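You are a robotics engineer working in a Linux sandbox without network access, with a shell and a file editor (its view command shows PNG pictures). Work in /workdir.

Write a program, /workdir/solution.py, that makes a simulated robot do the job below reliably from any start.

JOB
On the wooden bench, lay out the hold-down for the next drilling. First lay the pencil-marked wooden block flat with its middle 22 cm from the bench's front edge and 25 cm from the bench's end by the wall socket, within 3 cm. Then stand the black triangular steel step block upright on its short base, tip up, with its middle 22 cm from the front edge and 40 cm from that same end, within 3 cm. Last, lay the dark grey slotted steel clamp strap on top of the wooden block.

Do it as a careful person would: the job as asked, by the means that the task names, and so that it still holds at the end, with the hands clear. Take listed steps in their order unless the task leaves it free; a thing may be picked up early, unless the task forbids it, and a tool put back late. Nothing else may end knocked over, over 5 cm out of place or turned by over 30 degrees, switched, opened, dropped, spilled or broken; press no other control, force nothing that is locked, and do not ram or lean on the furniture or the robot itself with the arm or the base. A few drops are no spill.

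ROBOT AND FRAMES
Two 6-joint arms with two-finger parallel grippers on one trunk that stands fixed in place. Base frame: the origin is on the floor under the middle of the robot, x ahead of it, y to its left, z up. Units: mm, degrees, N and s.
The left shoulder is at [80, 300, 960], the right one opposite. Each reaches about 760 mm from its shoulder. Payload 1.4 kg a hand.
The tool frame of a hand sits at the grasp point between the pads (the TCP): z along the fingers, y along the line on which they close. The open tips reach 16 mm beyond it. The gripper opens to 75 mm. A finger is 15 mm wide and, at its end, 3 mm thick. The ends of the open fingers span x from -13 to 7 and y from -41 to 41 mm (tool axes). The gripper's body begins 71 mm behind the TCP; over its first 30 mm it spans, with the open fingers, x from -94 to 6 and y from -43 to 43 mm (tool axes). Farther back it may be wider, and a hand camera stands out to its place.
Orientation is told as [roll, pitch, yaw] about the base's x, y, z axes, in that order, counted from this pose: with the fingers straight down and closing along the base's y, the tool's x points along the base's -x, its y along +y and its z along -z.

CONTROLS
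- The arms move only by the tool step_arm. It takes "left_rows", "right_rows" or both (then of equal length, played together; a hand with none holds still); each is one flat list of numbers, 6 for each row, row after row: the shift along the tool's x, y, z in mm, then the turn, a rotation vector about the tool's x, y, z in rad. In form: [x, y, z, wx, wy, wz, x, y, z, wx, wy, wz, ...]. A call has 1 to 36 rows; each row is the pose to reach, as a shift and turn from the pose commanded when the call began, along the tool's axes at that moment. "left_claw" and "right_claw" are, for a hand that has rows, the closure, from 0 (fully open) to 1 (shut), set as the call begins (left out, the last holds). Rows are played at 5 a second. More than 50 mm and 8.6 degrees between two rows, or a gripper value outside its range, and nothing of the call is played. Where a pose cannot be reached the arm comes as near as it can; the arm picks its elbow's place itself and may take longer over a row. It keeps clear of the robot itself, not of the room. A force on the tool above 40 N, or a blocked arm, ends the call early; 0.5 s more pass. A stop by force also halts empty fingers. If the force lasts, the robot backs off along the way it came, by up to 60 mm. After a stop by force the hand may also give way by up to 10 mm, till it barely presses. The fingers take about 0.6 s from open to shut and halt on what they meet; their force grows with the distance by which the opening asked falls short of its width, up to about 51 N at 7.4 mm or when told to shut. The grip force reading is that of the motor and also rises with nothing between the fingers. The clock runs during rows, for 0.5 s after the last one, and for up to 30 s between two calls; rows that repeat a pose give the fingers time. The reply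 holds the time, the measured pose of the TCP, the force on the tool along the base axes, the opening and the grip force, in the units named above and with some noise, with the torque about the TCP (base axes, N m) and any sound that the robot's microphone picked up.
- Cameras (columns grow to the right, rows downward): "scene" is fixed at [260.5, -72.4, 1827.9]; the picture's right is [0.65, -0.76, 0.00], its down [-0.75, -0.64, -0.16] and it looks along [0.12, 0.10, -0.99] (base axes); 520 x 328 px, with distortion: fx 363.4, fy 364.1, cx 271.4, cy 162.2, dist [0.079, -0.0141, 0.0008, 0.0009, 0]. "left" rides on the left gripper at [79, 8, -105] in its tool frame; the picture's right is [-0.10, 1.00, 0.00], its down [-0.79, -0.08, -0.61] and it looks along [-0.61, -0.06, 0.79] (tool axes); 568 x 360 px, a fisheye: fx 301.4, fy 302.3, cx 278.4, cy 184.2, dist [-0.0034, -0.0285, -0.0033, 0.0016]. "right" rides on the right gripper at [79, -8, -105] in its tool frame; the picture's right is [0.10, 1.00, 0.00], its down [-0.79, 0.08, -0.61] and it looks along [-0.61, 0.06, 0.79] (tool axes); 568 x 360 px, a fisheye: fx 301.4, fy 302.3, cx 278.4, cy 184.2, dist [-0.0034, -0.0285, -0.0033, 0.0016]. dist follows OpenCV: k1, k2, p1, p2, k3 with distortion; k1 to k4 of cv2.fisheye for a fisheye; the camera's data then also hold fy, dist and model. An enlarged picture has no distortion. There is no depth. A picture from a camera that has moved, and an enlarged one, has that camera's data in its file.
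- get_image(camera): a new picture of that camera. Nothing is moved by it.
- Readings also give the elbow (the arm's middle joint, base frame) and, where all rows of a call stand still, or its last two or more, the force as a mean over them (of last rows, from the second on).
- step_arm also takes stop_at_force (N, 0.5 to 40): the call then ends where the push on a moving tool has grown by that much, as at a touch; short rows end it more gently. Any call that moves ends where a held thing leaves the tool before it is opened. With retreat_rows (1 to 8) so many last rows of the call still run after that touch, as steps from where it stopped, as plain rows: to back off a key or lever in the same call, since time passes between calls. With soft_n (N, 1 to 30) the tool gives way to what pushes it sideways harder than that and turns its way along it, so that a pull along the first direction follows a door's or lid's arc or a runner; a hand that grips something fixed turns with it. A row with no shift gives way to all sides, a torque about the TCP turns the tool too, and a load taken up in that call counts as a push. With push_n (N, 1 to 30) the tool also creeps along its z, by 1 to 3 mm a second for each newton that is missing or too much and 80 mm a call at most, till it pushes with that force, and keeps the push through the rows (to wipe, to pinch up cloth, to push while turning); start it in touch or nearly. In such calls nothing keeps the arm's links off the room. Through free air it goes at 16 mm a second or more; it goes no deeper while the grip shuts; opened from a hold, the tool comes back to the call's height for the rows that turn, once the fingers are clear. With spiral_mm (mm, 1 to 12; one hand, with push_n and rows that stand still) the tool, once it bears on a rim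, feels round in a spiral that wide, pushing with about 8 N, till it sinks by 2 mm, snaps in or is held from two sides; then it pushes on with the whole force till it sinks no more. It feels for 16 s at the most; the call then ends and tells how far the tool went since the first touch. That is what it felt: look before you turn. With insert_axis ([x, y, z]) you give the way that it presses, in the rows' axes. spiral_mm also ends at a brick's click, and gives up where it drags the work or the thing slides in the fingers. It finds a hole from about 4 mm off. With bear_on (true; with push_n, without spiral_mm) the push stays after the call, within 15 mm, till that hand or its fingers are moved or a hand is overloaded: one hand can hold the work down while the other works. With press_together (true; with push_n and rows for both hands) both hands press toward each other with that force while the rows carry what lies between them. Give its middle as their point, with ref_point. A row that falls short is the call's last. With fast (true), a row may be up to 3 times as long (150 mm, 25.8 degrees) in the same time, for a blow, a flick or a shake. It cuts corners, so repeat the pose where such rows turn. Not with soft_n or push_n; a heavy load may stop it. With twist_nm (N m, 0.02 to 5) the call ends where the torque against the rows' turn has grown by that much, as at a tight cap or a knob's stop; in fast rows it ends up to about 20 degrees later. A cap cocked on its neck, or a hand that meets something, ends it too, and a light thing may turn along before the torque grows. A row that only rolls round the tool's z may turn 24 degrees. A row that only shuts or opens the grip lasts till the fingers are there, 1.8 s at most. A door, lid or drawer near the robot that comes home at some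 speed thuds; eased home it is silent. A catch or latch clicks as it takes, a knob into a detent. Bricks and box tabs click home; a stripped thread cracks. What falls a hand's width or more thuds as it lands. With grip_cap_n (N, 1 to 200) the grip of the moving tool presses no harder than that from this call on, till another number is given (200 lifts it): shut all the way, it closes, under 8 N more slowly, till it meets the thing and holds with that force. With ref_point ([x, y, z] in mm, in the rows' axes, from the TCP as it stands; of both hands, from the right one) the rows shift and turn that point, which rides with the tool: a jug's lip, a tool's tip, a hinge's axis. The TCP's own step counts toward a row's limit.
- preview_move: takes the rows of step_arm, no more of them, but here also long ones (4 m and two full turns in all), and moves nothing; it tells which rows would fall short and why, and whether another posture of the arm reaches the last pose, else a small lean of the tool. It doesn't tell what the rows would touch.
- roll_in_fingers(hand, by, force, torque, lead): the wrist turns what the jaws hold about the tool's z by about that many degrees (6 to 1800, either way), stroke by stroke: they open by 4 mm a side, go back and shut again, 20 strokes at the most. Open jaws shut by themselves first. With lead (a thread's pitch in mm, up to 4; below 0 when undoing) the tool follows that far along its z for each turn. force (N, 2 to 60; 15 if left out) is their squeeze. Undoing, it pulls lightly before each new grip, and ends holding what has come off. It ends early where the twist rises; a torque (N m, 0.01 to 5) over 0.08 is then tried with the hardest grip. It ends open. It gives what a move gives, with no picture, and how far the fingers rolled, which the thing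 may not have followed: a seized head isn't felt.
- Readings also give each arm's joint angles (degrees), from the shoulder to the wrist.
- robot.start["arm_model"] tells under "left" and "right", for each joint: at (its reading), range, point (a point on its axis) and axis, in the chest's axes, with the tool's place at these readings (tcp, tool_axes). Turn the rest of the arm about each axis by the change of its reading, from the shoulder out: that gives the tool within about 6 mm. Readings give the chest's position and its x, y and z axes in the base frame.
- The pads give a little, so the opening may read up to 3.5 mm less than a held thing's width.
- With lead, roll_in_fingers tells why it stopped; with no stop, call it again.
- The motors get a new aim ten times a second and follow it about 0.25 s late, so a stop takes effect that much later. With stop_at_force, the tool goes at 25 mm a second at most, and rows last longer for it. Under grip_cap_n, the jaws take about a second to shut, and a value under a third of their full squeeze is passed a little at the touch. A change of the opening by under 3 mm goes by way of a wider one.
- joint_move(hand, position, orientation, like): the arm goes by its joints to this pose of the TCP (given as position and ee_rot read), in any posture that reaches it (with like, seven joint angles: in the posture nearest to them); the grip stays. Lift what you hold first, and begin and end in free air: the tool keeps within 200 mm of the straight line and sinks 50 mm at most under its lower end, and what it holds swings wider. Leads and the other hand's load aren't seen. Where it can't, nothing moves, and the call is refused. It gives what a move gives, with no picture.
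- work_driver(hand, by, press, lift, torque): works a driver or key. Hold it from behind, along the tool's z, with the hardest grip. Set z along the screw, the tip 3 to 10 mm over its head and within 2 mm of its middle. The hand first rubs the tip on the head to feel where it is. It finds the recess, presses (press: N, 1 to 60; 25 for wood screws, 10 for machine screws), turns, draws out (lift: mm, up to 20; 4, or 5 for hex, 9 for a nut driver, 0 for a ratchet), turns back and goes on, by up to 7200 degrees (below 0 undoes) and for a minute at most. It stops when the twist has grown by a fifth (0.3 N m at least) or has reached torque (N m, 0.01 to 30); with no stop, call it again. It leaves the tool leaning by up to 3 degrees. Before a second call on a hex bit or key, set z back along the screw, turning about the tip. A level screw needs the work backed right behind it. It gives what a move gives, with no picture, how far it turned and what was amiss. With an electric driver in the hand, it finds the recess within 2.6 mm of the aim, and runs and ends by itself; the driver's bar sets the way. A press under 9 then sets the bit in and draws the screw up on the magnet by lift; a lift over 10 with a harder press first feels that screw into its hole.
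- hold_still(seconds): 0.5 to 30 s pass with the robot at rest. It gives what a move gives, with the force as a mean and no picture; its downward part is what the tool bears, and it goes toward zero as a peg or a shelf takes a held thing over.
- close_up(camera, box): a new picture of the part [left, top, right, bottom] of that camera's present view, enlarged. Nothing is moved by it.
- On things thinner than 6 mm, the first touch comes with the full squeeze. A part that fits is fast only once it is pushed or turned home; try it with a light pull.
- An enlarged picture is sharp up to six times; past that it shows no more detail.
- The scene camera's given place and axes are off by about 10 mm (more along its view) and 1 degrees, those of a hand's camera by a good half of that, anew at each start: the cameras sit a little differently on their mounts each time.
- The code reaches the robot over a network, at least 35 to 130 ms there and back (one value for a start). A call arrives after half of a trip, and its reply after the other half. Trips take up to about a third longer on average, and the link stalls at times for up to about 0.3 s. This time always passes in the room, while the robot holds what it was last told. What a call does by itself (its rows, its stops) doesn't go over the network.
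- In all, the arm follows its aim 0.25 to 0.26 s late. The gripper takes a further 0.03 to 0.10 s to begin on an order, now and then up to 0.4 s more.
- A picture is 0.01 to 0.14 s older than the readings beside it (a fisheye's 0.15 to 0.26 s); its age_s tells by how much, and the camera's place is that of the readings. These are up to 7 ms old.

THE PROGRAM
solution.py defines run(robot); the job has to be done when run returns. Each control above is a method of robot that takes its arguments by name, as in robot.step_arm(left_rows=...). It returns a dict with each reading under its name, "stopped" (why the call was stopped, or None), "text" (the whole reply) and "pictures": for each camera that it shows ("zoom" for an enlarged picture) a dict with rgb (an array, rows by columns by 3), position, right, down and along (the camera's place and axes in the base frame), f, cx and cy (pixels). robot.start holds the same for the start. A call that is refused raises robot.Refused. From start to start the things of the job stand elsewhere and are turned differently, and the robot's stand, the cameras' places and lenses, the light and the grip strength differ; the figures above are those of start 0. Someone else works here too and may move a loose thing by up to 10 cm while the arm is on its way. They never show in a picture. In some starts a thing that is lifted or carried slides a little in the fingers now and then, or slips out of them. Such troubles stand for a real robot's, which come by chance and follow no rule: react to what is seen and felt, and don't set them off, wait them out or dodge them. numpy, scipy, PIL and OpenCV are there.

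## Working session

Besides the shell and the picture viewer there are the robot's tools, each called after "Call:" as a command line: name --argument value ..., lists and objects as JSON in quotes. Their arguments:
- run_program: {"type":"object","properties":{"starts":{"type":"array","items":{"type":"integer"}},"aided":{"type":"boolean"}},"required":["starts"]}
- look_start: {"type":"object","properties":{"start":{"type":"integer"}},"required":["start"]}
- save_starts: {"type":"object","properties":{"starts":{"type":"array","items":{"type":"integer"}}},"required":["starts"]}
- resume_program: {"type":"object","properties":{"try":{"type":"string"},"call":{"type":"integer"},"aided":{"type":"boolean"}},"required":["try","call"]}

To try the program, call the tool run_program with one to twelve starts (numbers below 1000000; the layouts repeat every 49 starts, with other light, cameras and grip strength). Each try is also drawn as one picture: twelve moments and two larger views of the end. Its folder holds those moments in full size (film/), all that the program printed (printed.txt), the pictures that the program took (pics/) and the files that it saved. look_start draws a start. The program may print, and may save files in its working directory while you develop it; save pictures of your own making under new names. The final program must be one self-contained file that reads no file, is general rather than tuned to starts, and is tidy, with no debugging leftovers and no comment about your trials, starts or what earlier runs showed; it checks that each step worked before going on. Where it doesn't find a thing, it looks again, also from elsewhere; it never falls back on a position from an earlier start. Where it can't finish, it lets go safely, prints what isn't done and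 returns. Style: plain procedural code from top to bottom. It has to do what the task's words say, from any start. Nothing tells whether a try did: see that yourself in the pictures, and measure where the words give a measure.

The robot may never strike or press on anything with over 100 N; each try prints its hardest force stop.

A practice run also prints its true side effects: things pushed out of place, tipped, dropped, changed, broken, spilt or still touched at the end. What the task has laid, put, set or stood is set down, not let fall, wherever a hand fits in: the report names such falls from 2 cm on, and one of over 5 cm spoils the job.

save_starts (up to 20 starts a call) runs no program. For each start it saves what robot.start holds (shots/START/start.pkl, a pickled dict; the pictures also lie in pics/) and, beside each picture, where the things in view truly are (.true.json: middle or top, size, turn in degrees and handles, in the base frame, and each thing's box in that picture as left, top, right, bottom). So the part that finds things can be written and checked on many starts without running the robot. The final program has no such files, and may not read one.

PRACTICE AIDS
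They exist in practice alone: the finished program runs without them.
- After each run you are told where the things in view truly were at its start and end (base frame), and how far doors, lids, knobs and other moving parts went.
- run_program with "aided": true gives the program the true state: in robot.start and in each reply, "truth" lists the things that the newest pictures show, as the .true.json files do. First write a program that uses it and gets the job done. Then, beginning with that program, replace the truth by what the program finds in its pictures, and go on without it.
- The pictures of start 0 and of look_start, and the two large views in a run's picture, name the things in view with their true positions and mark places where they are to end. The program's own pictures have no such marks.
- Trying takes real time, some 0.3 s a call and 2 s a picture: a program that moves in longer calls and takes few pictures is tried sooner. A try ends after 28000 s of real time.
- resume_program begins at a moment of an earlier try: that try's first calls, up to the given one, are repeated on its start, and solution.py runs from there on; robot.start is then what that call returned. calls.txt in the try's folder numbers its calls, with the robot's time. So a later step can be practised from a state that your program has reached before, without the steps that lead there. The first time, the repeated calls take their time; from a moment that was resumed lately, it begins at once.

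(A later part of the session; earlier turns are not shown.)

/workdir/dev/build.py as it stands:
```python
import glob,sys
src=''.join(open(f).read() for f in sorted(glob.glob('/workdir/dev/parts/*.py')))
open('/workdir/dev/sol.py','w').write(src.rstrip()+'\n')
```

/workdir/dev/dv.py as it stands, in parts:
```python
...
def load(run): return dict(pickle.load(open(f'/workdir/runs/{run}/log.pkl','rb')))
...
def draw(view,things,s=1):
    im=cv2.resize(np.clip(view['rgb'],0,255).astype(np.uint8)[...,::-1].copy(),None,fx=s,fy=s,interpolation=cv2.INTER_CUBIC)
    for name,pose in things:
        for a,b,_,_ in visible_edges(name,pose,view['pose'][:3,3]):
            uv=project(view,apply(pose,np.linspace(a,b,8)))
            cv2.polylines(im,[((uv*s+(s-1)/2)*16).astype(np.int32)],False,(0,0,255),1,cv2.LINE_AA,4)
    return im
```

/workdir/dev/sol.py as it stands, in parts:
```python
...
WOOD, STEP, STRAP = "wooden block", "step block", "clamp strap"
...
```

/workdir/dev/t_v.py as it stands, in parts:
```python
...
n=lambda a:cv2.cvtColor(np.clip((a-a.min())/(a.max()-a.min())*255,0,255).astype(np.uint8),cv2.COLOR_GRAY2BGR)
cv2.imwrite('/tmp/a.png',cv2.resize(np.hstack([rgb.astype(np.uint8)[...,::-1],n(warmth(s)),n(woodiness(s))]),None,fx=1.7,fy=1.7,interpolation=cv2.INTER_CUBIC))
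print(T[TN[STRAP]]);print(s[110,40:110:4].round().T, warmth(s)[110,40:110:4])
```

```bash
cd /workdir/dev; cat parts/35_hand_cam.py parts/40_move.py parts/50_look.py
```

```text
# ---------------------------------------------------------------- where a hand truly is

# The outline of an open finger as the hand's camera sees it (tool frame), around the metal.
FINGER_OUTLINE = np.array([(6.5, 60, -46), (6.5, 44.5, -12), (6.5, 40, 16), (6.5, 37.5, 16),
                           (-4, 37.5, 16), (-39, 37.5, -32)])


def fit_mount(view, mount):
    """The camera's pose in the tool frame, shifted till the open fingers fit; and the match."""
    dark, bright = [], []
    for side in (1, -1):
        outline = FINGER_OUTLINE * (1, side, 1)
        for start, end in zip(outline, outline[1:]):
            count = int(4 + length(end - start) / 5)
            points = start + (end - start) * ((np.arange(count) + 0.5) / count)[:, None]
            across = side * unit(np.cross(end - start, start - mount[:3, 3]))
            dark.append(points + across)
            bright.append(points - across)
    dark, bright = np.vstack(dark), np.vstack(bright)
    best = np.zeros(3)
    for spacing, count in ((2.5, 8), (1.0, 3), (0.3, 4)):
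        widen = (bright - dark) * max(spacing - 1, 0) / 2
        steps = spacing * np.arange(-count, count + 1)
        shifts = best + np.stack(np.meshgrid(steps, steps, steps), -1).reshape(-1, 1, 3)
        light = brightness(blur(view["rgb"], max(spacing, 0.7)))
        inner, outer = (resample(light, project(dict(view, pose=mount), points - shifts))
                        for points in (dark - widen, bright + widen))
        match = np.tanh((outer - inner) / 0.5).mean(1)
        best = shifts[match.argmax(), 0]
    return match.max(), shift(*best) @ mount


def without(view, outlines):
    """The view with what lies within each set of pixels marked as not seen."""
    seen = view.get("seen", np.ones(view["rgb"].shape[:2], bool)).astype(np.uint8)
    for pixels in outlines:
        cv2.fillConvexPoly(seen, cv2.convexHull(pixels.astype(np.int32)), 0)
    return dict(view, seen=seen > 0)


def without_things(view, places, margin=6):
    return without(view, [project(view, apply(pose, SHAPES[name].outline
                                              + margin * np.sign(SHAPES[name].outline)))
                          for name, pose in places.items()])


def without_fingers(view, mount, opening):
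    finger = np.vstack([finger_points(opening - 3), finger_points(opening + 3) + (0, 0, 2)])
    return without(view, [project(dict(view, pose=mount), finger * (1, side, 1))
                          for side in (1, -1)])


def grain(rgb, seen):
    """The fine pattern of the bare wood, evened out, and where there is bare wood."""
    score = woodiness(blur(rgb, 1.5))
    bare = seen & (score > np.percentile(score[seen], 75) - 0.7)
    bare = cv2.erode(bare.astype(np.float32), np.ones((5, 5)))
    light = np.log(rgb @ np.float32([0, 0.3, 0.7]) + 8)

    def mean(image, sigma):
        return blur(image * bare, sigma) / (blur(bare, sigma) + 1e-3)

    fine = (mean(light, 1) - mean(light, 4)) * bare
    strength = np.sqrt(mean(fine ** 2, 6))
    return fine / (strength + 0.5 * strength.sum() / (bare.sum() + 1) + 1e-4), bare


def matched_patches(map_grain, view, half, search, stride):
    """Rows of (x, y) of a patch of bench by the view's pose and (x, y) of it in the top view."""
    grid = plane_grid(MAP_CORNER, MAP_SHAPE)
    rays = grid - view["pose"][:3, 3]
    pixels = project(view, grid)
    sharp = (rays ** 2).sum(-1) < 3 * view["f"] * (view["pose"][2, 3] - TOP)
    seen = shows(view, pixels, 2) & sharp & (unit(rays) @ view["pose"][:3, 2] > 0.45)
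    if not seen.any():
        return np.zeros((0, 4))
    pattern, bare = grain(resample(blur(view["rgb"], 0.7), pixels), seen)
    padded, size = np.pad(map_grain, search), 2 * half + 1
    cover = cv2.blur(bare, (size, size))[half:-half:stride, half:-half:stride]
    matches = []
    for i, j in stride * np.argwhere(cover > 0.8):
        score = cv2.matchTemplate(padded[i:i + size + 2 * search, j:j + size + 2 * search],
                                  pattern[i:i + size, j:j + size], cv2.TM_CCORR_NORMED)
        a, b = np.unravel_index(score.argmax(), score.shape)
        if 0 < min(a, b) and max(a, b) < 2 * search:
            fine = [0.5 * (s[0] - s[2]) / (s[0] + s[2] - 2 * s[1] - 1e-9)
                    for s in (score[a - 1:a + 2, b], score[a, b - 1:b + 2])]
            here = MAP_CORNER + (i + half, j + half)
            matches.append(np.r_[here, here + (a - search, b - search) + fine])
    return np.array(matches).reshape(-1, 4)


def locate_camera(map_grain, view):
    """The true pose of a hand's camera, from the grain in its picture; None if it fits nowhere."""
    guess = pose = view["pose"]
    for half, search, stride, slack in ((20, 55, 12, 3), (16, 12, 10, 2), (14, 4, 10, 1.5)):
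        matches = matched_patches(map_grain, dict(view, pose=pose), half, search, stride)
        if len(matches) < 15:
            return None
        _, agree = cv2.findHomography(matches[:, :2], matches[:, 2:], cv2.RANSAC, slack,
                                      maxIters=20000, confidence=0.999)
        good = matches[agree.ravel() > 0]
        own = apply(inverse(pose), np.c_[good[:, :2], np.full(len(good), TOP)])

        def misses(change):
            trial = nudged(guess, change)
            return np.r_[(onto_plane(trial[:3, 3], apply(trial, own)) - good[:, 2:]).ravel(),
                         change / (20, 20, 10, 4, 4, 4)]

        fit = least_squares(misses, difference(pose, guess), loss="soft_l1")
        pose = nudged(guess, fit.x)
    fitting = (length(fit.fun[:-6].reshape(-1, 2), axis=1) < slack).sum()
    return pose if fitting >= max(25, 0.4 * len(matches)) else None


# ---------------------------------------------------------------- moving the arms

PARKED = np.array([66.0, -14.0, 93.0, 91.5, 0.0, 0.0])      # left arm; out of the scene's way
CLEAR = TOP + 110                                # an empty hand travels above this


def pose_read(reply, side):
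    roll, pitch, yaw = reply[side + "_ee_rot"]
    return (shift(*reply[side + "_position"]) @ turn("z", yaw) @ turn("y", pitch)
            @ turn("x", roll) @ turn("y", 180))


def new_hand(start, side):
    pose = pose_read(start, side)
    joints = joints_for(side, pose)
    return SimpleNamespace(
        side=side, read=pose, width=start[side + "_grip_width"],
        commanded=pose, command_known=False,     # the pose that the next rows are counted from
        aim=joints, trend=np.zeros(6), bias=np.zeros(6),
        load=0.0, load_point=np.zeros(3), holds=None,
        mount=None, mount_match=-1.0, sightings=[], errors=np.zeros(12))


def skew(errors):
    """The shift and turn from the robot's base frame to the frame of the top view."""
    return nudged(shift(500, 0, TOP), errors[:6]) @ shift(-500, 0, -TOP)


def true_pose(side, joints, errors):
    return skew(errors) @ tool_at(side, joints + errors[6:])


def believed(hand):
    return true_pose(hand.side, joints_for(hand.side, hand.read), hand.errors)


def joints_to(hand, poses):
    """The joint readings at which the hand truly has these poses."""
    return joints_for(hand.side, inverse(skew(hand.errors)) @ poses) - hand.errors[6:]


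def note(job, reply):
    for hand in job.hands.values():
        hand.read, hand.width = pose_read(reply, hand.side), reply[hand.side + "_grip_width"]
    return reply


def play(job, hand, path, load=None, opening=None, **options):
    """Send joint angles, one set a row, with allowance for friction and for the sag under a
    load, which changes evenly on the way to the one given."""
    loads = np.linspace(hand.load, hand.load if load is None else load, len(path) + 1)[1:]
    sag = -np.degrees(levers(hand.side, path, hand.load_point) * loads[:, None] / STIFFNESS)
    if opening is not None:
        options[hand.side + "_claw"] = 1 - opening / OPEN
    commands = []
    for joints, sunk in zip(path, sag):
        hand.trend = np.clip(hand.trend + (joints - hand.aim) / 0.15, -1, 1)
        hand.aim = joints
        commands.append(tool_at(hand.side, joints - sunk + hand.trend * STICKING + hand.bias))
    hand.load = loads[-1]
    for first in range(0, len(commands), 36):
        steps = inverse(hand.commanded) @ np.array(commands[first:first + 36])
        rows = np.c_[steps[:, :3, 3], Rotation.from_matrix(steps[:, :3, :3]).as_rotvec()]
        reply = note(job, job.robot.step_arm(**{hand.side + "_rows": rows.ravel().tolist()},
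                                             **options))
        hand.commanded = hand.commanded @ steps[-1]
        if reply["stopped"]:
            restart_from_reading(hand)
            raise Trouble(reply["stopped"])


def restart_from_reading(hand):
    hand.commanded, hand.command_known = hand.read, False
    hand.aim, hand.bias, hand.load = joints_for(hand.side, hand.read), np.zeros(6), 0.0


def follow(job, hand, path, speed, **options):
    """Go along a path of joint angles, easing in and out; speed is the top one, in mm a row."""
    path = np.vstack([hand.aim, path])
    tools = tool_at(hand.side, path)
    steps = inverse(tools[:-1]) @ tools[1:]
    angles = np.degrees(Rotation.from_matrix(steps[:, :3, :3]).magnitude())
    way = np.r_[0, np.cumsum(np.maximum(length(steps[:, :3, 3], axis=1), 6 * angles) + 1e-6)]
    count = int(way[-1] / speed * np.pi / 2) + 2
    stops = way[-1] * (1 - np.cos(np.pi * np.arange(1, count + 1) / count)) / 2
    play(job, hand, np.array([np.interp(stops, way, joint) for joint in path.T]).T, **options)


def glide(job, hand, pose, speed, **options):
    """Go straight to a true pose that is near."""
    here = true_pose(hand.side, hand.aim, hand.errors)
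    poses = [nudged(here, part * difference(pose, here)) for part in np.linspace(0.1, 1, 10)]
    follow(job, hand, joints_to(hand, np.array(poses)), speed, **options)


def off_aim(hand):
    """The shift from where the hand should be to where it is."""
    return hand.read[:3, 3] - tool_at(hand.side, hand.aim)[:3, 3]


def settle(job, hand, within):
    """Take out what the soft joints have left of the way."""
    for _ in range(4):
        if length(off_aim(hand)) < within:
            return
        missing = hand.aim - joints_for(hand.side, hand.read)
        hand.trend = np.where(abs(missing) > 0.12, np.sign(missing), hand.trend)
        hand.bias = np.clip(hand.bias + 0.7 * missing, -4, 4)
        play(job, hand, np.array([hand.aim] * 2))


def set_opening(job, hand, opening, **options):
    play(job, hand, np.array([hand.aim] * 5), opening=opening, **options)


def raised(hand, path):
    """The joint angles with the shoulder lifted so far that the hand is clear of everything."""
    path = path.copy()
    for _ in range(3):
        points = apply(true_pose(hand.side, path, hand.errors), hand_points())
        reach = length(points[..., :2] - shoulder(hand.side)[:2], axis=-1)
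        path[:, 1] -= np.degrees(np.maximum((CLEAR - points[..., 2]) / np.maximum(reach, 250), 0)).max(1)
    return path


def travel(job, hand, joints):
    """Take the empty hand up, across and down to the joint angles."""
    start, end = raised(hand, np.array([hand.aim, joints]))
    hand.bias = np.zeros(6)
    follow(job, hand, np.vstack([np.linspace(hand.aim, start, 5),
                                 raised(hand, np.linspace(start, end, 30)),
                                 np.linspace(end, joints, 5)]), 36)
    if length(off_aim(hand)) > 25 and hand.command_known:
        restart_from_reading(hand)
        raise Trouble(f"the {hand.side} hand did not get to its place")


def park(job, hand):
    joints = PARKED * (SIDE[hand.side], 1, 1, 1, 1, 1)
    if abs(hand.aim - joints).max() > 1:
        travel(job, hand, joints)
    if not hand.command_known:
        pose = tool_at(hand.side, joints)
        angles = Rotation.from_matrix((pose @ turn("y", 180))[:3, :3]).as_euler("xyz", degrees=True)
        note(job, job.robot.joint_move(hand=hand.side, position=pose[:3, 3].tolist(),
                                       orientation=angles.tolist()))
        hand.commanded, hand.command_known = pose, True


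def leave_start(job, hand):
    """The fingers may start right in front of the bench's rim: back off before going up."""
    glide(job, hand, shift(-25, 0, 0) @ hand.read, 20, opening=OPEN)
    glide(job, hand, shift(-15, 0, 1010 - hand.read[2, 3]) @ hand.read, 30)
    park(job, hand)


# ---------------------------------------------------------------- looking

FOUND = {WOOD: 0.62, STEP: 0.75, STRAP: 0.72}    # the least match that counts as the thing


def scene_close_ups(job):
    """Enlarged pictures of the scene camera that cover what the arms can reach."""
    area = (plane_grid((300, -440), (24, 42), 20) if job.bench is None
            else apply(job.bench, plane_grid((-20, -720), (20, 39), 20, 0)))
    pixels = project(job.scene, area).reshape(-1, 2)
    size = np.array(job.scene["rgb"].shape[1::-1])
    views = []
    for tile in np.ndindex(3, 3):
        low = np.rint(size * 0.323 * tile).astype(int)
        high = np.minimum(low + np.rint(size * 0.354).astype(int), size)
        if ((pixels > low) & (pixels < high)).all(1).sum() > 4:
            reply = job.robot.close_up(camera="scene", box=low.tolist() + high.tolist())
            views.append(as_view(reply["pictures"]["zoom"]))
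    return views


def joined(job, views):
    return top_view([dict(view, pose=shift(0, 0, job.scene_lift) @ view["pose"]) for view in views])


def scale_error(top, wood):
    """How much higher the scene camera is than it is said to be, by the block's known size."""
    ray = top["pose"][:3, 3] - wood[:3, 3]
    _, fitted = fit_pose(top, WOOD, lambda v: nudged(wood, np.r_[np.r_[v[:2], 0] + ray * v[3] / 100,
                                                                 0, 0, v[2]]),
                         np.zeros(4), (2, 2, 1, 2))
    return float(np.clip(wood[2, 3] - fitted[2, 3], -35, 35))


def glance(job, hand):
    """A picture of the hand's camera, with the pose that the camera is believed to have."""
    note(job, job.robot.hold_still(seconds=0.5))
    view = as_view(job.robot.get_image(camera=hand.side)["pictures"][hand.side])
    if hand.width > OPEN - 1:
        match, mount = fit_mount(view, inverse(hand.read) @ view["pose"])
        if match > hand.mount_match:
            hand.mount_match, hand.mount = match, mount
    return dict(without_fingers(view, hand.mount, hand.width), pose=believed(hand) @ hand.mount)


def look(job, hand):
    """A picture of the empty hand's camera with its true pose, and whether the grain in it
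    confirmed that pose. Each such sighting improves what is known of the arm's errors."""
    view = glance(job, hand)
    camera = locate_camera(job.grain, without_things(view, job.places))
    if camera is None:
        return view, False
    hand.sightings.append((joints_for(hand.side, hand.read), camera))

    def misses(errors):
        each = np.array([difference(seen @ inverse(hand.mount), true_pose(hand.side, joints, errors))
                         for joints, seen in hand.sightings]) / (3, 3, 3, 0.5, 0.5, 0.5)
        each[-1] *= 5
        return np.r_[each.ravel(), errors / (20, 20, 4, 1, 1, 1, 1, 1, 1, 2.5, 2.5, 2.5)]

    hand.errors = least_squares(misses, hand.errors).x
    return dict(view, pose=camera), True


def look_over(job, hand, point):
    """Look at the bench round a point, from above and as near as the arm reaches."""
    azimuth = heading(point - shoulder(hand.side)[:2])
    for back in range(60, 400, 20):
        place = point - back * turn("z", azimuth)[:2, 0]
        joints = joints_to(hand, aimed((*place, TOP + 150), azimuth, 25))
        if joint_room(joints) > 4:
            travel(job, hand, joints)
            return look(job, hand)
    raise Trouble("a part of the bench is out of the hands' sight")


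def nearest_hand(job, point):
    return min(job.hands.values(), key=lambda hand: length(point[:2] - shoulder(hand.side)[:2]))


def best_fit(job, view, name, guesses):
    """The best match and pose from the guesses, also tried end for end."""
    view = without_things(view, {other: pose for other, pose in job.places.items()
                                 if other == STRAP and name == WOOD}, 3)
    match, pose = max((fit_resting(view, name, guess) for guess in guesses),
                      key=lambda fit: fit[0], default=(-1, None))
    if name == STRAP and match > 0.5:
        floor = TOP + 18 * (WOOD in job.places and room_on_wood(job.places[WOOD], pose) > 0)
        ray = pose[:3, 3] - view["pose"][:3, 3]
        pose = shift(*ray * (floor - underside(name, pose)) / ray[2]) @ pose
        match, pose = max((fit_resting(view, name, nudged(pose, (0, 0, 0, 0, 0, yaw)))
                           for yaw in (0, 180)), key=lambda fit: fit[0])
    return match, pose


def search(job, view, name, middle, half):
    """The thing's pose within half (x, y) of the middle, or None."""
    best = (FOUND[name], None)
    for rest in SHAPES[name].rests:
        guesses = scan(view, job.bench, name, rest, np.asarray(middle), half, TOP, 2.5)
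        best = max(best, best_fit(job, view, name, guesses), key=lambda fit: fit[0])
        if best[0] > FOUND[name] + 0.13:
            break
    return best[1]


def recheck(job, view, name, expected):
    """The thing's pose if it rests as and about where it is expected, else None."""
    guesses = [shift(x, y, 0) @ expected for x, y in ((0, 0), (7, 0), (-7, 0), (0, 7), (0, -7))]
    match, pose = best_fit(job, view, name, guesses)
    return pose if match > FOUND[name] and length(pose[:3, 3] - expected[:3, 3]) < 25 else None


def find_in(job, view, name, expected, middle, half):
    pose = None if expected is None else recheck(job, view, name, expected)
    if pose is None:
        pose = search(job, view, name, middle, half)
    if pose is None:
        job.places.pop(name, None)
    else:
        job.places[name] = pose


def find_things(job, top):
    for name in (STRAP, WOOD, STEP):
        find_in(job, top, name, job.places.get(name), (520, -30), (290, 460))


def find_with_hands(job, name, expected):
    """Look for a thing from close by: first where it is expected, then all over."""
    points = [bench_point(job.bench, depth, along)
              for along in (100, 280, 460, 640) for depth in (90, 240)]
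    if expected is not None:
        points = sorted(points + [expected[:2, 3]], key=lambda p: length(p - expected[:2, 3]))
    for point in points:
        hand = nearest_hand(job, point)
        park(job, job.hands["left" if hand.side == "right" else "right"])
        view, _ = look_over(job, hand, point)
        find_in(job, view, name, expected, point, (130, 130))
        if name in job.places:
            break
    park(job, hand)


def survey(job):
    """Find all three things anew, with the hands out of the way."""
    for hand in job.hands.values():
        park(job, hand)
    expected = dict(job.places)
    find_things(job, joined(job, scene_close_ups(job)))
    for name in SHAPES:
        if name not in job.places:
            find_with_hands(job, name, expected.get(name))


def map_bench(job):
    """Make the top view and find the front edge and the things in it."""
    views = scene_close_ups(job)
    top = joined(job, views)
    job.bench = find_front(top)
    find_things(job, top)
    if WOOD in job.places:
        job.scene_lift += scale_error(top, job.places[WOOD])
        top = joined(job, views)
        job.bench = find_front(top)
        find_things(job, top)
    top = without_things(top, job.places)
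    depth, _ = on_bench(job.bench, plane_grid(MAP_CORNER, MAP_SHAPE))
    job.grain, bare = grain(top["rgb"], top["seen"] & (depth > 3))
    free = np.maximum(bare, ~without_things(dict(top, seen=depth < np.inf), job.places, 20)["seen"])
    job.free_radius = cv2.distanceTransform(free.astype(np.uint8), cv2.DIST_L2, 3)
    return top


def get_bearings(job):
    """Find the bench, and let each hand find out where it truly is over it."""
    top = map_bench(job)
    corner = find_corner(top, job.bench, 0, 700)
    if corner is not None:
        job.bench = corner
    for hand in job.hands.values():
        _, abreast = on_bench(job.bench, shoulder(hand.side))
        for inward in (150, 50, 250, -50, 350):
            along = abreast + SIDE[hand.side] * inward
            point = bench_point(job.bench, 130, along if corner is None else max(along, 270 - inward))
            view, confirmed = look_over(job, hand, point)
            if confirmed and corner is None:
                corner = find_corner(without_things(view, job.places), job.bench, along + 100, 450)
                job.bench = job.bench if corner is None else corner
            if confirmed and corner is not None:
                break
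        park(job, hand)
        if corner is None:
            raise Trouble("the bench's end is not to be seen")
    for name in SHAPES:
        if name not in job.places:
            find_with_hands(job, name, None)
```

```bash
cd /workdir/dev; cat parts/60_plan.py parts/70_job.py tail.py
```

```text
# ---------------------------------------------------------------- planning

SHORT_OF_GOAL = (0, 6, 12, 17)                   # how far a thing may be put short of its goal
RELAY_COST = 7.0


def is_upright(pose):
    return pose[2, 0] > 0.95


def grip_width(name, pose):
    """The thing's narrower level axis, along which the fingers close, and its size there."""
    sizes = np.where(abs(pose[2, :3]) < 0.3, np.ptp(SHAPES[name].corners, axis=0), np.inf)
    return pose[:3, sizes.argmin()], sizes.min()


def combinations(*choices):
    return (values.ravel() for values in np.meshgrid(*choices))


def tip_depth(tilt):
    """How far the fingertips reach below the TCP."""
    return 16 * np.cos(np.radians(tilt)) + 6.5 * abs(np.sin(np.radians(tilt)))


def as_grips(name, pose, tools, costs, opening):
    """From tool poses about a level frame under the thing's centre of mass, and from either end
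    of it: those that keep off bench and thing, in the thing's own frame, and their costs."""
    above = apply(tools, hand_points()[len(finger_points(OPEN)) * 2:])[..., 2].min(-1)
    costs = np.tile(np.where(above > 8, costs + np.maximum(22 - above, 0) ** 2 / 60, np.inf), 2)
    level = (shift(*mass_point(name, pose)[:2], underside(name, pose))
             @ turn("z", heading(grip_width(name, pose)[0]) + np.array([[90], [-90]])))
    grips = (inverse(pose) @ level @ tools).reshape(-1, 4, 4)
    usable = np.isfinite(costs) & (gap(apply(grips, hand_points(opening)), {name: np.eye(4)}) > 5)
    return grips[usable], costs[usable], opening


def grips_on(name, pose):
    """Grips that hold the thing by its flat sides, their costs, and the opening to come with."""
    if name == STEP and is_upright(pose):
        back, tilt, height = combinations((2, 10), np.arange(-30, 61, 5), (48, 56))
        costs = (back / 10) ** 2 + (height - 48) / 16
    else:
        back, tilt = combinations(np.arange(5, {WOOD: 66, STRAP: 51, STEP: 21}[name], 7.5), np.arange(-35, 51, 5))
        height = 3 + tip_depth(tilt)
        costs = ((back - 5) / (35 if name == WOOD else 14)) ** 2
    tools = aimed((np.where(tilt < 0, back, -back), 0, height), 0, tilt)
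    return as_grips(name, pose, tools, costs + ((tilt - 25) / 40) ** 2,
                    min(OPEN, grip_width(name, pose)[1] + 30))


def slanting_grips(name, pose):
    """Shallow grips at a slant to the thing, which are good enough to drag it."""
    back, tilt, slant = combinations(np.arange(-10, 51, 10), np.arange(20, 56, 4), np.arange(-50, 51, 10))
    tools = shift(-back, 0, 0) @ turn("z", slant) @ aimed((-6, 0, 8 + tip_depth(tilt)), 0, tilt)
    return as_grips(name, pose, tools, (back / 25) ** 2 + (slant / 20) ** 2, OPEN)


def on_wood(name, pose):
    return name == STRAP and underside(name, pose) > TOP + 9


def obstacles(job, name, pose):
    """The things that a hand must keep off while it holds this one at the pose."""
    return all_but(job.places, name, WOOD if on_wood(name, pose) else None)


def tool_costs(hand, tools, opening, others):
    """Costs of tool poses: high near the joints' limits or other things, endless beyond."""
    room = joint_room(joints_to(hand, tools))
    costs = np.where(room > 2, np.maximum(10 - room, 0) ** 2 / 16, np.inf)
    near = np.zeros(room.shape, bool)
    for pose in others.values():
        near |= length(tools[..., :2, 3] - pose[:2, 3], axis=-1) < 260
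    near = np.argwhere(near & (room > 2))
    for first in range(0, len(near), 2000):
        batch = tuple(near[first:first + 2000].T)
        free = gap(apply(tools[batch], hand_points(opening)), others)
        costs[batch] += np.where(free > 4, np.maximum(20 - free, 0) ** 2 / 60, np.inf)
    return costs


def spun(pose, place, yaw):
    """The resting thing, turned by yaw and with its middle over the place."""
    return (shift(place[..., 0], place[..., 1], 0) @ turn("z", yaw)
            @ shift(-pose[0, 3], -pose[1, 3], 0) @ pose)


def crowding(name, poses, others):
    free = gap(apply(poses, SHAPES[name].outline), others)
    return np.where(free > 10, np.maximum(35 - free, 0) ** 2 / 150, np.inf)


def goal_poses(job, name, pose):
    """The poses at which the thing counts as put in its place, and their costs."""
    if name == STRAP:
        wood = job.places[WOOD]
        along, off = combinations(np.arange(-24, 25, 8), np.arange(0, 360, 5))
        places = (wood @ shift(along, 0, 0))[:, :2, 3]
        poses = spun(pose, places, heading(wood[:3, 0]) - heading(pose[:3, 0]) + off)
        poses = shift(0, 0, TOP + 18 - underside(name, pose)) @ poses
        costs = (along / 14) ** 2 + (wrapped(2 * off) / 2 / 8) ** 2
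        return poses, costs + crowding(name, poses, obstacles(job, name, poses[0]))
    goal = bench_point(job.bench, *GOALS[name])
    short, toward, yaw = combinations(SHORT_OF_GOAL, (120, 150, 180, 210, 240), np.arange(0, 360, 6))
    poses = spun(pose, goal + short[:, None] * turn("z", toward)[:, :2, 0], yaw)
    costs = (short / 6) ** 2 + crowding(name, poses, all_but(job.places, name))
    if name == WOOD:
        # Pointing between the shoulders, the block takes the strap lengthwise from either hand.
        costs += (wrapped(2 * (heading(poses[:, :3, 0]) - heading(goal - (60, 0)) - 10)) / 50) ** 2
    once = (short > 0) | (toward == 180)
    return poses[once], costs[once]


def spare_poses(job, name, pose):
    """Poses on free parts of the bench where the thing can wait, and their costs."""
    depth, along, yaw = combinations(np.arange(80, 201, 40), np.arange(80, 601, 40), np.arange(0, 360, 15))
    poses = spun(shift(0, 0, TOP - underside(name, pose)) @ pose,
                 bench_point(job.bench, depth, along), yaw)
    outline = apply(poses, SHAPES[name].outline)
    cells = np.moveaxis(outline[..., :2] - MAP_CORNER, -1, 0)
    costs = (length(poses[:, :2, 3] - pose[:2, 3], axis=1) / 150
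             + crowding(name, poses, all_but(job.places, name))
             + 6 * (map_coordinates(job.free_radius, cells, order=0).min(1) < 8))
    for other in all_but(GOALS, name):
        nearest = length(outline[..., :2] - bench_point(job.bench, *GOALS[other]), axis=-1).min(1)
        costs += np.maximum(100 - nearest, 0) / 5 * (not in_place(job, other))
    return poses[costs < 20], costs[costs < 20]


def onward_costs(job, name, pose, spares):
    """What it costs to take the thing from each spare pose to its goal in one go."""
    grips, grip_costs, opening = grips_on(name, pose)
    goals, goal_costs = goal_poses(job, name, pose)
    others, best = all_but(job.places, name), np.full(len(spares), np.inf)
    for hand in job.hands.values():
        placing = tool_costs(hand, goals[:, None] @ grips, opening, obstacles(job, name, goals[0]))
        ending = grip_costs + (placing + goal_costs[:, None]).min(0)
        good = np.argsort(ending)[:40]
        best = np.minimum(best, (tool_costs(hand, spares[:, None] @ grips[good], opening, others)
                                 + ending[good]).min(1))
    return best


def carry_path(job, hand, name, start, end, grip, opening, lifted):
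    """The thing's poses on a low way from over the start to over the end, or None."""
    others, part = all_but(job.places, name), np.linspace(0, 1, 25)
    way = end[:2, 3] - start[:2, 3]
    yaw = heading((end @ inverse(start))[:3, 0])
    floors = [underside(name, start), underside(name, end)]
    points = np.vstack([SHAPES[name].outline, apply(grip, hand_points(opening))])
    for height in (max(floors) + 20, TOP + 44) if lifted else (TOP,):
        for bow in (0, 50, -50, 100, -100, 150, -150):
            places = (start[:2, 3] + part[:, None] * way
                      + bow * np.sin(np.pi * part)[:, None] * unit(way[::-1] * (-1, 1)))
            poses = shift(0, 0, height - floors[0]) @ spun(start, places, yaw * part)
            depth, along = on_bench(job.bench, places)
            free = gap(apply(poses, points), others)
            if (joint_room(joints_to(hand, poses @ grip)).min() > 0.5
                    and free.min() >= min(14, free[0] - 1, free[-1] - 1)
                    and depth.min() >= min(40, depth[0]) and along.min() >= min(40, along[0])
                    and depth.max() <= max(260, depth[0])):
                return poses
    return None


def over_tool(tool, back, up):
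    """The tool pose drawn back along the bench, away from where it points, and lifted."""
    way = -back * unit(tool[..., :3, 2] * (1, 1, 0)) + (0, 0, up)
    return shift(*np.moveaxis(way, -1, 0)) @ tool


def best_move(job, name, start, grips, grip_costs, targets, target_costs, opening, lifted):
    """The cheapest way to carry the thing to one of the targets, or None.

    grip_costs holds, for each hand, the cost of taking the thing with each grip.
    """
    others, sides, totals = obstacles(job, name, targets[0]), list(job.hands), []
    best = np.argsort(target_costs)[:700]
    targets, target_costs = targets[best], target_costs[best]
    for side in sides:
        good = np.isfinite(grip_costs[side])
        total = np.full((len(targets), len(grips)), np.inf)
        total[:, good] = (tool_costs(job.hands[side], targets[:, None] @ grips[good], opening, others)
                          + grip_costs[side][good] + target_costs[:, None])
        totals.append(total)
    totals = np.array(totals)
    for index in np.argsort(totals, None)[:300]:
        side, target, grip = np.unravel_index(index, totals.shape)
        if not np.isfinite(totals[side, target, grip]):
            break
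        hand = job.hands[sides[side]]
        path = carry_path(job, hand, name, start, targets[target], grips[grip], opening, lifted)
        if path is not None:
            return SimpleNamespace(name=name, hand=hand, grip=grips[grip], path=path,
                                   end=targets[target], opening=opening, lifted=lifted,
                                   cost=totals[side, target, grip], pinch=None)
    return None


def taking_costs(job, name, tools, opening):
    """For each hand, what it costs to come down to each tool pose."""
    others = obstacles(job, name, job.places[name])
    return {side: np.maximum(*(tool_costs(hand, poses, opening, others)
                               for poses in (tools, over_tool(tools, 15, 45))))
            for side, hand in job.hands.items()}


def plan_carry(job, name, targets, target_costs, lifted=True):
    pose = job.places[name]
    grips, costs, opening = (grips_on if lifted else slanting_grips)(name, pose)
    costs = {side: costs + taking
             for side, taking in taking_costs(job, name, pose @ grips, opening).items()}
    return best_move(job, name, pose, grips, costs, targets, target_costs, opening, lifted)


def plan_relay(job, name, later, lifted=True):
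    """To a spare place from which the thing can go to its goal once the bench is as in later."""
    pose = job.places[name]
    spares, costs = spare_poses(job, name, pose)
    unmoved = length(apply(spares, SHAPES[name].corners) - apply(pose, SHAPES[name].corners),
                     axis=-1).max(1) < 45
    costs += RELAY_COST + onward_costs(later, name, pose, spares)
    return plan_carry(job, name, spares, np.where(unmoved, np.inf, costs), lifted)


def plan_to_goal(job, name):
    """Straight to the goal, or to a spare place from which that goes much better."""
    direct = plan_carry(job, name, *goal_poses(job, name, job.places[name]))
    if direct and (direct.cost < RELAY_COST + 2 or job.moves[name] > 1):
        return direct
    return min(filter(None, (direct, plan_relay(job, name, job))), key=lambda move: move.cost,
               default=None)


def with_step_stood(job):
    """The job as it will be when the step block stands in its place."""
    stood = resting(STEP, UPRIGHT, *bench_point(job.bench, *GOALS[STEP]), heading(job.bench[:3, 1]))
    return SimpleNamespace(**dict(vars(job), places={**job.places, STEP: stood}))


def tipped_up(pose, parts):
    """The lying step block's poses as it tips up about the lower edge of its base."""
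    base = apply(pose, SHAPES[STEP].corners[SHAPES[STEP].corners[:, 0] < 0])
    hinge = base[base[:, 2] < base[:, 2].min() + 3].mean(0)
    axis = unit(np.cross(pose[:3, 0], (0, 0, 1)))
    angle = np.degrees(np.arccos(pose[2, 0]))
    return np.array([nudged(shift(*hinge), np.r_[0, 0, 0, axis * angle * part]) @ shift(*-hinge) @ pose
                     for part in parts])


PINCH, FINGERTIP = np.array([[26.5, -19.3, 0.0]]), np.array([1.0, 0.0, 14.0])
PINCH_OPENING = 55.0


def stood_up(pose):
    """Where the lying step block comes to stand: two thirds of the way up, it swings in under
    the fingers."""
    leaning, upright = tipped_up(pose, (2 / 3, 1))
    x, y, _ = (apply(leaning, PINCH) - apply(upright, PINCH))[0]
    return shift(x, y, 0) @ upright


def pinches(pose):
    """Ways to pinch the lying step block near its tip and raise that till the block stands:
    rows of tool poses in the block's own frame, and their costs."""
    own = apply(inverse(pose), np.minimum(apply(pose, PINCH), (np.inf, np.inf, TOP + 9)))
    tips = apply(tipped_up(pose, np.linspace(0, 2 / 3, 7)), own)[:, 0]
    rise = apply(stood_up(pose), own)[0, 2] + 3 - tips[-1, 2]
    tips = np.vstack([tips, tips[-1] + (0, 0, rise)])
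    if abs(pose[2, 2]) > 0.7:
        # On its side, it swivels only between the very fingertips, best if the hand leans back.
        slant, first, last = combinations((2, 7), 45, (62, 55, 48))
        pointing, costs = 180 - slant * np.sign(pose[2, 2]), (slant - 2) / 5 + (62 - last) / 5
    else:
        pointing, first = combinations((0, 180), np.arange(0, 46, 9))
        last, costs = first, ((first - 25) / 30) ** 2
    tilts = first[:, None] + (last - first)[:, None] * np.interp(range(8), (1, 6), (0, 1))
    tools = aimed(tips.T, heading(pose[:3, 0]) + pointing[:, None], tilts)
    return inverse(pose) @ tools @ shift(*-FINGERTIP), costs


def standing_up_costs(job, hand, poses):
    """What each pinch costs this hand, for each pose that the lying block may be moved to."""
    pose, others = job.places[STEP], all_but(job.places, STEP)
    paths, costs = pinches(pose)
    tools = poses[:, None, None] @ paths[:, (0, 3, 7)]
    stood = poses @ inverse(pose) @ stood_up(pose)
    depth, along = on_bench(job.bench, stood[:, :3, 3])
    room = np.where((depth > 35) & (depth < 300) & (along > 35), crowding(STEP, stood, others), np.inf)
    return (costs + room[:, None] + tool_costs(hand, tools, PINCH_OPENING, others).max(2)
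            + tool_costs(hand, over_tool(tools[:, :, 0], 15, 45), PINCH_OPENING, others))


def plan_standing_up(job):
    """Stand the step block up where it lies, or first take it to where that can be done."""
    pose, hands = job.places[STEP], list(job.hands.values())
    costs = np.array([standing_up_costs(job, hand, pose[None])[0] for hand in hands])
    if np.isfinite(costs.min()):
        side, choice = np.unravel_index(costs.argmin(), costs.shape)
        return SimpleNamespace(name=STEP, hand=hands[side], pinch=pinches(pose)[0][choice],
                               cost=costs.min())
    spares, costs = spare_poses(job, STEP, pose)
    costs += np.min([standing_up_costs(job, hand, spares).min(1) for hand in hands], axis=0)
    return plan_carry(job, STEP, spares, costs)


# ---------------------------------------------------------------- handling the things

def look_before_taking(job, hand, name, tool):
    """Look at the thing from close by; it must still be where it was."""
    for back, up, less_tilt in ((50, 75, 8), (50, 75, 0), (25, 70, 0), (15, 50, 0)):
        joints = joints_to(hand, over_tool(tool, back, up) @ turn("y", less_tilt))
        if joint_room(joints) > 2:
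            break
    travel(job, hand, joints)
    view, _ = look(job, hand)
    match, pose = fit_resting(view, name, job.places[name])
    if match < FOUND[name] - 0.15 or length(pose[:3, 3] - job.places[name][:3, 3]) > 15:
        raise Trouble(f"the {name} is no longer where it was")
    job.places[name] = pose


def check_still_there(job, hand, name):
    match, pose = fit_resting(glance(job, hand), name, job.places[name])
    if match < (0.3 if name == WOOD else 0.6) or length(pose[:3, 3] - job.places[name][:3, 3]) > 12:
        raise Trouble(f"the {name} is no longer where it was")


def take(job, hand, name, tool, opening, widths, force=200):
    """Come down to the tool pose and shut the fingers; the opening must end between widths."""
    glide(job, hand, over_tool(tool, 15, 45), 20, opening=opening)
    glide(job, hand, over_tool(tool, 0, 25), 12)
    settle(job, hand, 3)
    check_still_there(job, hand, name)
    glide(job, hand, tool, 8)
    if length(off_aim(hand)) > 9:
        raise Trouble(f"the fingers met something on the way to the {name}")
    settle(job, hand, 2)
    set_opening(job, hand, 0, grip_cap_n=force)
    if not widths[0] < hand.width < widths[1]:
        raise Trouble(f"the fingers did not get hold of the {name}")
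    hand.holds = name


def check_hold(hand, least):
    if hand.width < least:
        name, hand.holds = hand.holds, None
        raise Trouble(f"the {name} slipped out of the fingers")


def rest_on_bench(job, hand, tool):
    """Let the bench take the held thing's weight, and go down from the tool pose till it does."""
    hand.bias = np.zeros(6)
    for depth in range(8, 130, 8):
        glide(job, hand, shift(0, 0, -depth) @ tool, 4, load=0.0)
        if off_aim(hand)[2] > 5:
            break
    hand.holds = None


def let_go(job, hand, opening):
    """Open, and draw the hand up and back."""
    set_opening(job, hand, opening, grip_cap_n=200)
    hand.load = 0.0
    tool = believed(hand)
    glide(job, hand, over_tool(tool, 10, 30), 10)
    restart_from_reading(hand)                   # in opening, the robot may have eased its aim
    glide(job, hand, over_tool(tool, 35, 70), 20, opening=OPEN)


def in_hand(job, move, tag):
    pass


def carry(job, move):
    hand, name = move.hand, move.name
    look_before_taking(job, hand, name, job.places[name] @ move.grip)
    _, width = grip_width(name, job.places[name])
    take(job, hand, name, job.places[name] @ move.grip, move.opening,
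         (20 if name == STEP else width - 6, width + 4 if move.lifted else OPEN - 5))
    least_width = min(width, hand.width) - 8
    hand.load_point = mass_point(name, inverse(move.grip))
    glide(job, hand, move.path[0] @ move.grip, 8, load=SHAPES[name].weight * move.lifted)
    settle(job, hand, 5)
    check_hold(hand, least_width)
    in_hand(job, move, "lifted")
    job.places[name] = move.end
    follow(job, hand, joints_to(hand, move.path @ move.grip), 18)
    settle(job, hand, 3)
    check_hold(hand, least_width)
    in_hand(job, move, "arrived")
    glide(job, hand, shift(0, 0, 4) @ move.end @ move.grip, 6)
    rest_on_bench(job, hand, move.end @ move.grip)
    let_go(job, hand, move.opening)


def stand_up(job, move):
    """Pinch the step block near its tip and raise that; its base stays on the bench."""
    hand = move.hand
    look_before_taking(job, hand, STEP, job.places[STEP] @ move.pinch[0])
    tools = job.places[STEP] @ move.pinch
    take(job, hand, STEP, tools[0], PINCH_OPENING, (12, 30), force=13)
    hand.load_point = FINGERTIP
    follow(job, hand, joints_to(hand, tools[:3]), 7, load=4.0)
    job.places[STEP] = stood_up(job.places[STEP])
    follow(job, hand, joints_to(hand, tools[3:-1]), 10)
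    glide(job, hand, tools[-1], 6, load=5.0)
    check_hold(hand, 7)
    rest_on_bench(job, hand, tools[-1])
    let_go(job, hand, PINCH_OPENING)


def withdraw(job):
    """After trouble: put down what a hand still holds, open it and take it away."""
    for hand in job.hands.values():
        if hand.holds and hand.width > 3:
            rest_on_bench(job, hand, believed(hand))
        hand.holds = None
        if hand.width < OPEN - 3 or believed(hand)[2, 3] < TOP + 70:
            let_go(job, hand, min(OPEN, max(hand.width + 30, 55)))
        park(job, hand)


# ---------------------------------------------------------------- the job

def in_place(job, name):
    if name not in job.places:
        return False
    pose = job.places[name]
    if name == STRAP:
        return WOOD in job.places and room_on_wood(job.places[WOOD], pose) > 12
    return (length(pose[:2, 3] - bench_point(job.bench, *GOALS[name])) < 23
            and (name == WOOD or is_upright(pose)))


def plan_aside(job, name):
    return plan_carry(job, name, *spare_poses(job, name, job.places[name]))


def next_move(job, name):
    """The move that brings the thing a stage nearer to its goal, or makes way for it."""
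    if name not in job.places:
        raise Trouble(f"the {name} is not to be found")
    strap = job.places.get(STRAP)
    if name == WOOD and strap is not None and on_wood(STRAP, strap):
        return plan_aside(job, STRAP)
    if name == STEP and strap is not None and not job.moves[STRAP]:
        later = with_step_stood(job)
        if not plan_to_goal(later, STRAP):      # fetch it while there is room to do so
            move = plan_relay(job, STRAP, later) or plan_relay(job, STRAP, later, lifted=False)
            if move:
                return move
    if name == STEP and not is_upright(job.places[name]):
        move = plan_standing_up(job)
    else:
        move = plan_to_goal(job, name) or name != STEP and plan_relay(job, name, job, lifted=False)
    goal = bench_point(job.bench, *GOALS[WOOD if name == STRAP else name])
    for other in sorted(all_but(job.places, name), key=lambda n: length(job.places[n][:2, 3] - goal)):
        if not move and not in_place(job, other):
            move = plan_aside(job, other)
    return move


def work_on(job, name):
    move = next_move(job, name)
    if not move:
        raise Trouble(f"the arms have no way to bring the {name} to its place")
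    (carry if move.pinch is None else stand_up)(job, move)
    job.moves[move.name] += 1


def not_done(job):
    return [name for name in (WOOD, STEP, STRAP) if not in_place(job, name)]


def run(robot):
    job = SimpleNamespace(
        robot=robot, hands={side: new_hand(robot.start, side) for side in SIDE},
        scene=as_view(robot.start["pictures"]["scene"]), scene_lift=0.0,
        bench=None, grain=None, free_radius=None, places={}, moves=dict.fromkeys(SHAPES, 0))
    for hand in job.hands.values():
        leave_start(job, hand)
    get_bearings(job)
    for _ in range(12):
        if not not_done(job):
            break
        try:
            work_on(job, not_done(job)[0])
        except Trouble as trouble:
            print("Trouble:", trouble)
            withdraw(job)
        survey(job)
    print("Not done:", not_done(job))


# ======== development logging (not part of the final program)
import sys as _sys, pickle as _pk, time as _time, traceback as _tb
_LOG=[];_S=SimpleNamespace(t=0,truth={},job=None)
_TN={WOOD:'wooden block',STEP:'steel step block',STRAP:'steel clamp strap'}
np.set_printoptions(suppress=True,linewidth=200,precision=1)
class _Proxy:
    def __init__(s,r): s._r=r;s.start=r.start;s.Refused=r.Refused;_LOG.append(('start',{},r.start))
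    def __getattr__(s,n):
        def f(**k):
            r=getattr(s._r,n)(**k);_LOG.append((n,k,r));_S.t=r.get('t',_S.t)
            if r.get('truth'): _S.truth.update({t['name']:t for t in r['truth']})
            if n=='step_arm':
                h=_S.job.hands['left' if 'left_rows' in k else 'right']
                rd=pose_read(r,h.side);q=joints_for(h.side,rd)
                print(f"   #{len(_LOG)-1} {_S.t:.0f}s {h.side[0]} n{len(k[h.side+'_rows'])//6}",true_pose(h.side,q,h.errors)[:3,3],'off',rd[:3,3]-tool_at(h.side,h.aim)[:3,3],'dq',q-h.aim,'w',r[h.side+'_grip_width'],'L%.1f'%h.load,r['stopped'] or '',file=_S.mv)
            elif n=='joint_move': print('   JM',r['text'][-200:].replace('\n',' ') if r['stopped'] else '',r[k['hand']+'_position'],np.array(k['position']),file=_S.mv)
            return r
        return f
def _p(*a): print(f'#{len(_LOG)-1}',*a);print('>>',*a,file=_S.mv)
def _wrap(name,after=None,before=None):
    f=globals()[name]
    def g(*a,**k):
        if before: before(*a,**k)
        t=_time.process_time();r=f(*a,**k)
        if after: _S.dt=_time.process_time()-t;after(r,*a,**k)
        return r
    globals()[name]=g
def _desc(job,n,P):
    return '%s %.0f,%.0f z%.0f y%.0f r%d'%(n[:4] if n!=STRAP else 'strp',*on_bench(job.bench,P[:3,3]),underside(n,P)-TOP,heading(P[:3,2 if is_upright(P) else 0]),np.argmax([r[2,:3]@P[2,:3] for r in SHAPES[n].rests]))
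def _places(r,job,*a): _p('PLACES',' | '.join(_desc(job,n,P) for n,P in job.places.items()))
def _tr(job,n):
    if not _S.truth: return ''
    t=_S.truth.get(_TN[n])
    return t and f"T{t['centre']} y{t['yaw']} t{t['tilt']} {t['foot_top_z']}"
def _setjob(job,*a): _S.job=job
_wrap('leave_start',before=_setjob)
_wrap('survey',_places);_wrap('get_bearings',lambda r,job:(_p('bench',job.bench[:2,3],'%.1f'%heading(job.bench[:3,0]),'lift %.0f'%job.scene_lift),_places(r,job)))
_wrap('look',lambda r,job,h:_p('look',h.side[0],r[1],'m%.2f'%h.mount_match,h.errors[6:]))
_wrap('next_move',lambda m,job,n:m and (_p('PINCH',m.hand.side,'c%.1f'%m.cost,'%.0fs'%_S.dt) if m.pinch is not None else _p('MOVE',m.hand.side,_desc(job,m.name,m.end),'c%.0f t%.0f'%(m.cost,np.degrees(np.arcsin(-(m.end@m.grip)[2,0]))),'' if m.lifted else 'drag','h%.0f'%(underside(m.name,m.path[0])-TOP),'%.0fs'%_S.dt)))
_wrap('best_fit',lambda r,job,v,n,g:print('   fit',n,'%.2f'%r[0],r[1] is not None and _desc(job,n,r[1]),file=_S.mv))
_wrap('take',lambda r,job,h,n,*a,**k:_p('took w',h.width,off_aim(h),_tr(job,n)))
_wrap('rest_on_bench',lambda r,job,h,*a:_p('down w',h.width,off_aim(h),_tr(job,_S.n)),lambda job,h,*a:(setattr(_S,'n',h.holds),_p('over w',h.width,off_aim(h),_tr(job,h.holds))))
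_wrap('withdraw',before=lambda job:_p('WITHDRAW'))
_ST=[]
def _keep(tag,job,h,n,view,P): _ST.append(dict(tag=tag,call=len(_LOG)-1,name=n,view=dict(view,rgb=view['rgb'].astype(np.uint8)),expected=P,tool=believed(h),width=h.width,truth=_S.truth.get(_TN[n]),places=dict(job.places),bench=job.bench))
_wrap('glance',lambda v,job,h:setattr(_S,'view',v))
_cst=check_still_there
def check_still_there(job,h,n):
    try: _cst(job,h,n)
    finally:
        _keep('pre',job,h,n,_S.view,job.places[n]);m,P=fit_resting(_S.view,n,job.places[n]);_p('pre %.2f'%m,difference(P,job.places[n])[[0,1,5]])
def in_hand(job,m,tag): _keep(tag,job,m.hand,m.name,glance(job,m.hand),believed(m.hand)@inverse(m.grip))
_run=run
def run(robot):
    _sys.stdout=open('out.txt','w',buffering=1);_S.mv=open('mv.txt','w',buffering=1)
    try: _run(_Proxy(robot))
    except Exception: _tb.print_exc(file=_sys.stdout)
    _pk.dump(_LOG,open('log.pkl','wb'));_pk.dump(_ST,open('st.pkl','wb'))
```

```bash
cd /workdir/dev; cat dv.py; cat > t_st.py <<'E'
import pickle,glob,sys,numpy as np,cv2
import sol
from sol import *
np.set_printoptions(suppress=True,precision=1,linewidth=200)
for d in sorted(glob.glob('../runs/0[12][0-9]_*/st.pkl')):
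    S=pickle.load(open(d,'rb'))
    print(d,[(s['tag'][0],s['name'][:4] if s['name']!=STRAP else 'strp') for s in S])
E
python t_st.py
```

```text
import pickle,glob,time,json,os
exec(open('/workdir/dev/build.py').read())
from sol import *
np.set_printoptions(suppress=True,linewidth=200,precision=2)
def load(run): return dict(pickle.load(open(f'/workdir/runs/{run}/log.pkl','rb')))
RUNS=['007_start%d'%i for i in (5,8,11,12,23,25,35,45)]
TN={WOOD:'wooden block',STEP:'steel step block',STRAP:'steel clamp strap'}
def tiles(L): return [as_view(x['pictures']['zoom']) for k,x in L.items() if k.startswith('tile')]
def draw(view,things,s=1):
    im=cv2.resize(np.clip(view['rgb'],0,255).astype(np.uint8)[...,::-1].copy(),None,fx=s,fy=s,interpolation=cv2.INTER_CUBIC)
    for name,pose in things:
        for a,b,_,_ in visible_edges(name,pose,view['pose'][:3,3]):
            uv=project(view,apply(pose,np.linspace(a,b,8)))
            cv2.polylines(im,[((uv*s+(s-1)/2)*16).astype(np.int32)],False,(0,0,255),1,cv2.LINE_AA,4)
    return im
../runs/020_start0/st.pkl [('p', 'wood'), ('p', 'wood'), ('p', 'wood'), ('p', 'wood'), ('p', 'wood'), ('p', 'wood'), ('p', 'wood'), ('p', 'wood'), ('p', 'wood'), ('p', 'wood'), ('p', 'wood'), ('p', 'wood')]
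../runs/020_start1/st.pkl [('p', 'wood'), ('p', 'wood'), ('p', 'wood'), ('p', 'wood'), ('p', 'wood'), ('p', 'wood'), ('p', 'wood'), ('p', 'wood'), ('p', 'wood'), ('p', 'wood'), ('p', 'wood'), ('p', 'wood')]
../runs/020_start11/st.pkl [('p', 'wood'), ('l', 'wood'), ('a', 'wood'), ('p', 'step'), ('p', 'step'), ('p', 'step'), ('p', 'step'), ('l', 'step'), ('a', 'step'), ('p', 'strp'), ('l', 'strp'), ('a', 'strp')]
../runs/020_start15/st.pkl [('p', 'wood'), ('p', 'wood'), ('p', 'wood'), ('p', 'wood'), ('p', 'wood'), ('p', 'wood'), ('p', 'wood'), ('p', 'wood'), ('p', 'wood'), ('p', 'wood'), ('p', 'wood'), ('p', 'wood')]
../runs/020_start25/st.pkl [('p', 'wood'), ('p', 'wood'), ('p', 'wood'), ('p', 'wood'), ('p', 'wood'), ('p', 'wood'), ('p', 'wood'), ('p', 'wood'), ('p', 'wood'), ('p', 'wood'), ('p', 'wood'), ('p', 'wood')]
../runs/020_start3/st.pkl [('p', 'wood'), ('p', 'wood'), ('p', 'wood'), ('p', 'wood'), ('p', 'wood'), ('p', 'wood'), ('p', 'wood'), ('p', 'wood'), ('p', 'wood'), ('p', 'wood'), ('p', 'wood'), ('p', 'wood')]
```

```bash
cd /workdir/dev; cat > t_st.py <<'E'
from dv import *
import sys
ims=[]
for d,i in [('0',0),('0',1),('1',0),('3',0),('15',0),('15',1),('25',0),('11',0),('11',1)]:
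    s=pickle.load(open(f'../runs/020_start{d}/st.pkl','rb'))[i]
    v=dict(s['view'],rgb=s['view']['rgb'].astype(np.float32))
    im=draw(v,[(s['name'],s['expected'])])
    cv2.putText(im,f"{d}/{i}",(5,20),0,0.7,(0,255,0),2)
    ims.append(im)
cv2.imwrite('/tmp/a.png',np.vstack([np.hstack(ims[i:i+3]) for i in (0,3,6)]))
E
python t_st.py
```

```text
(no output)
```

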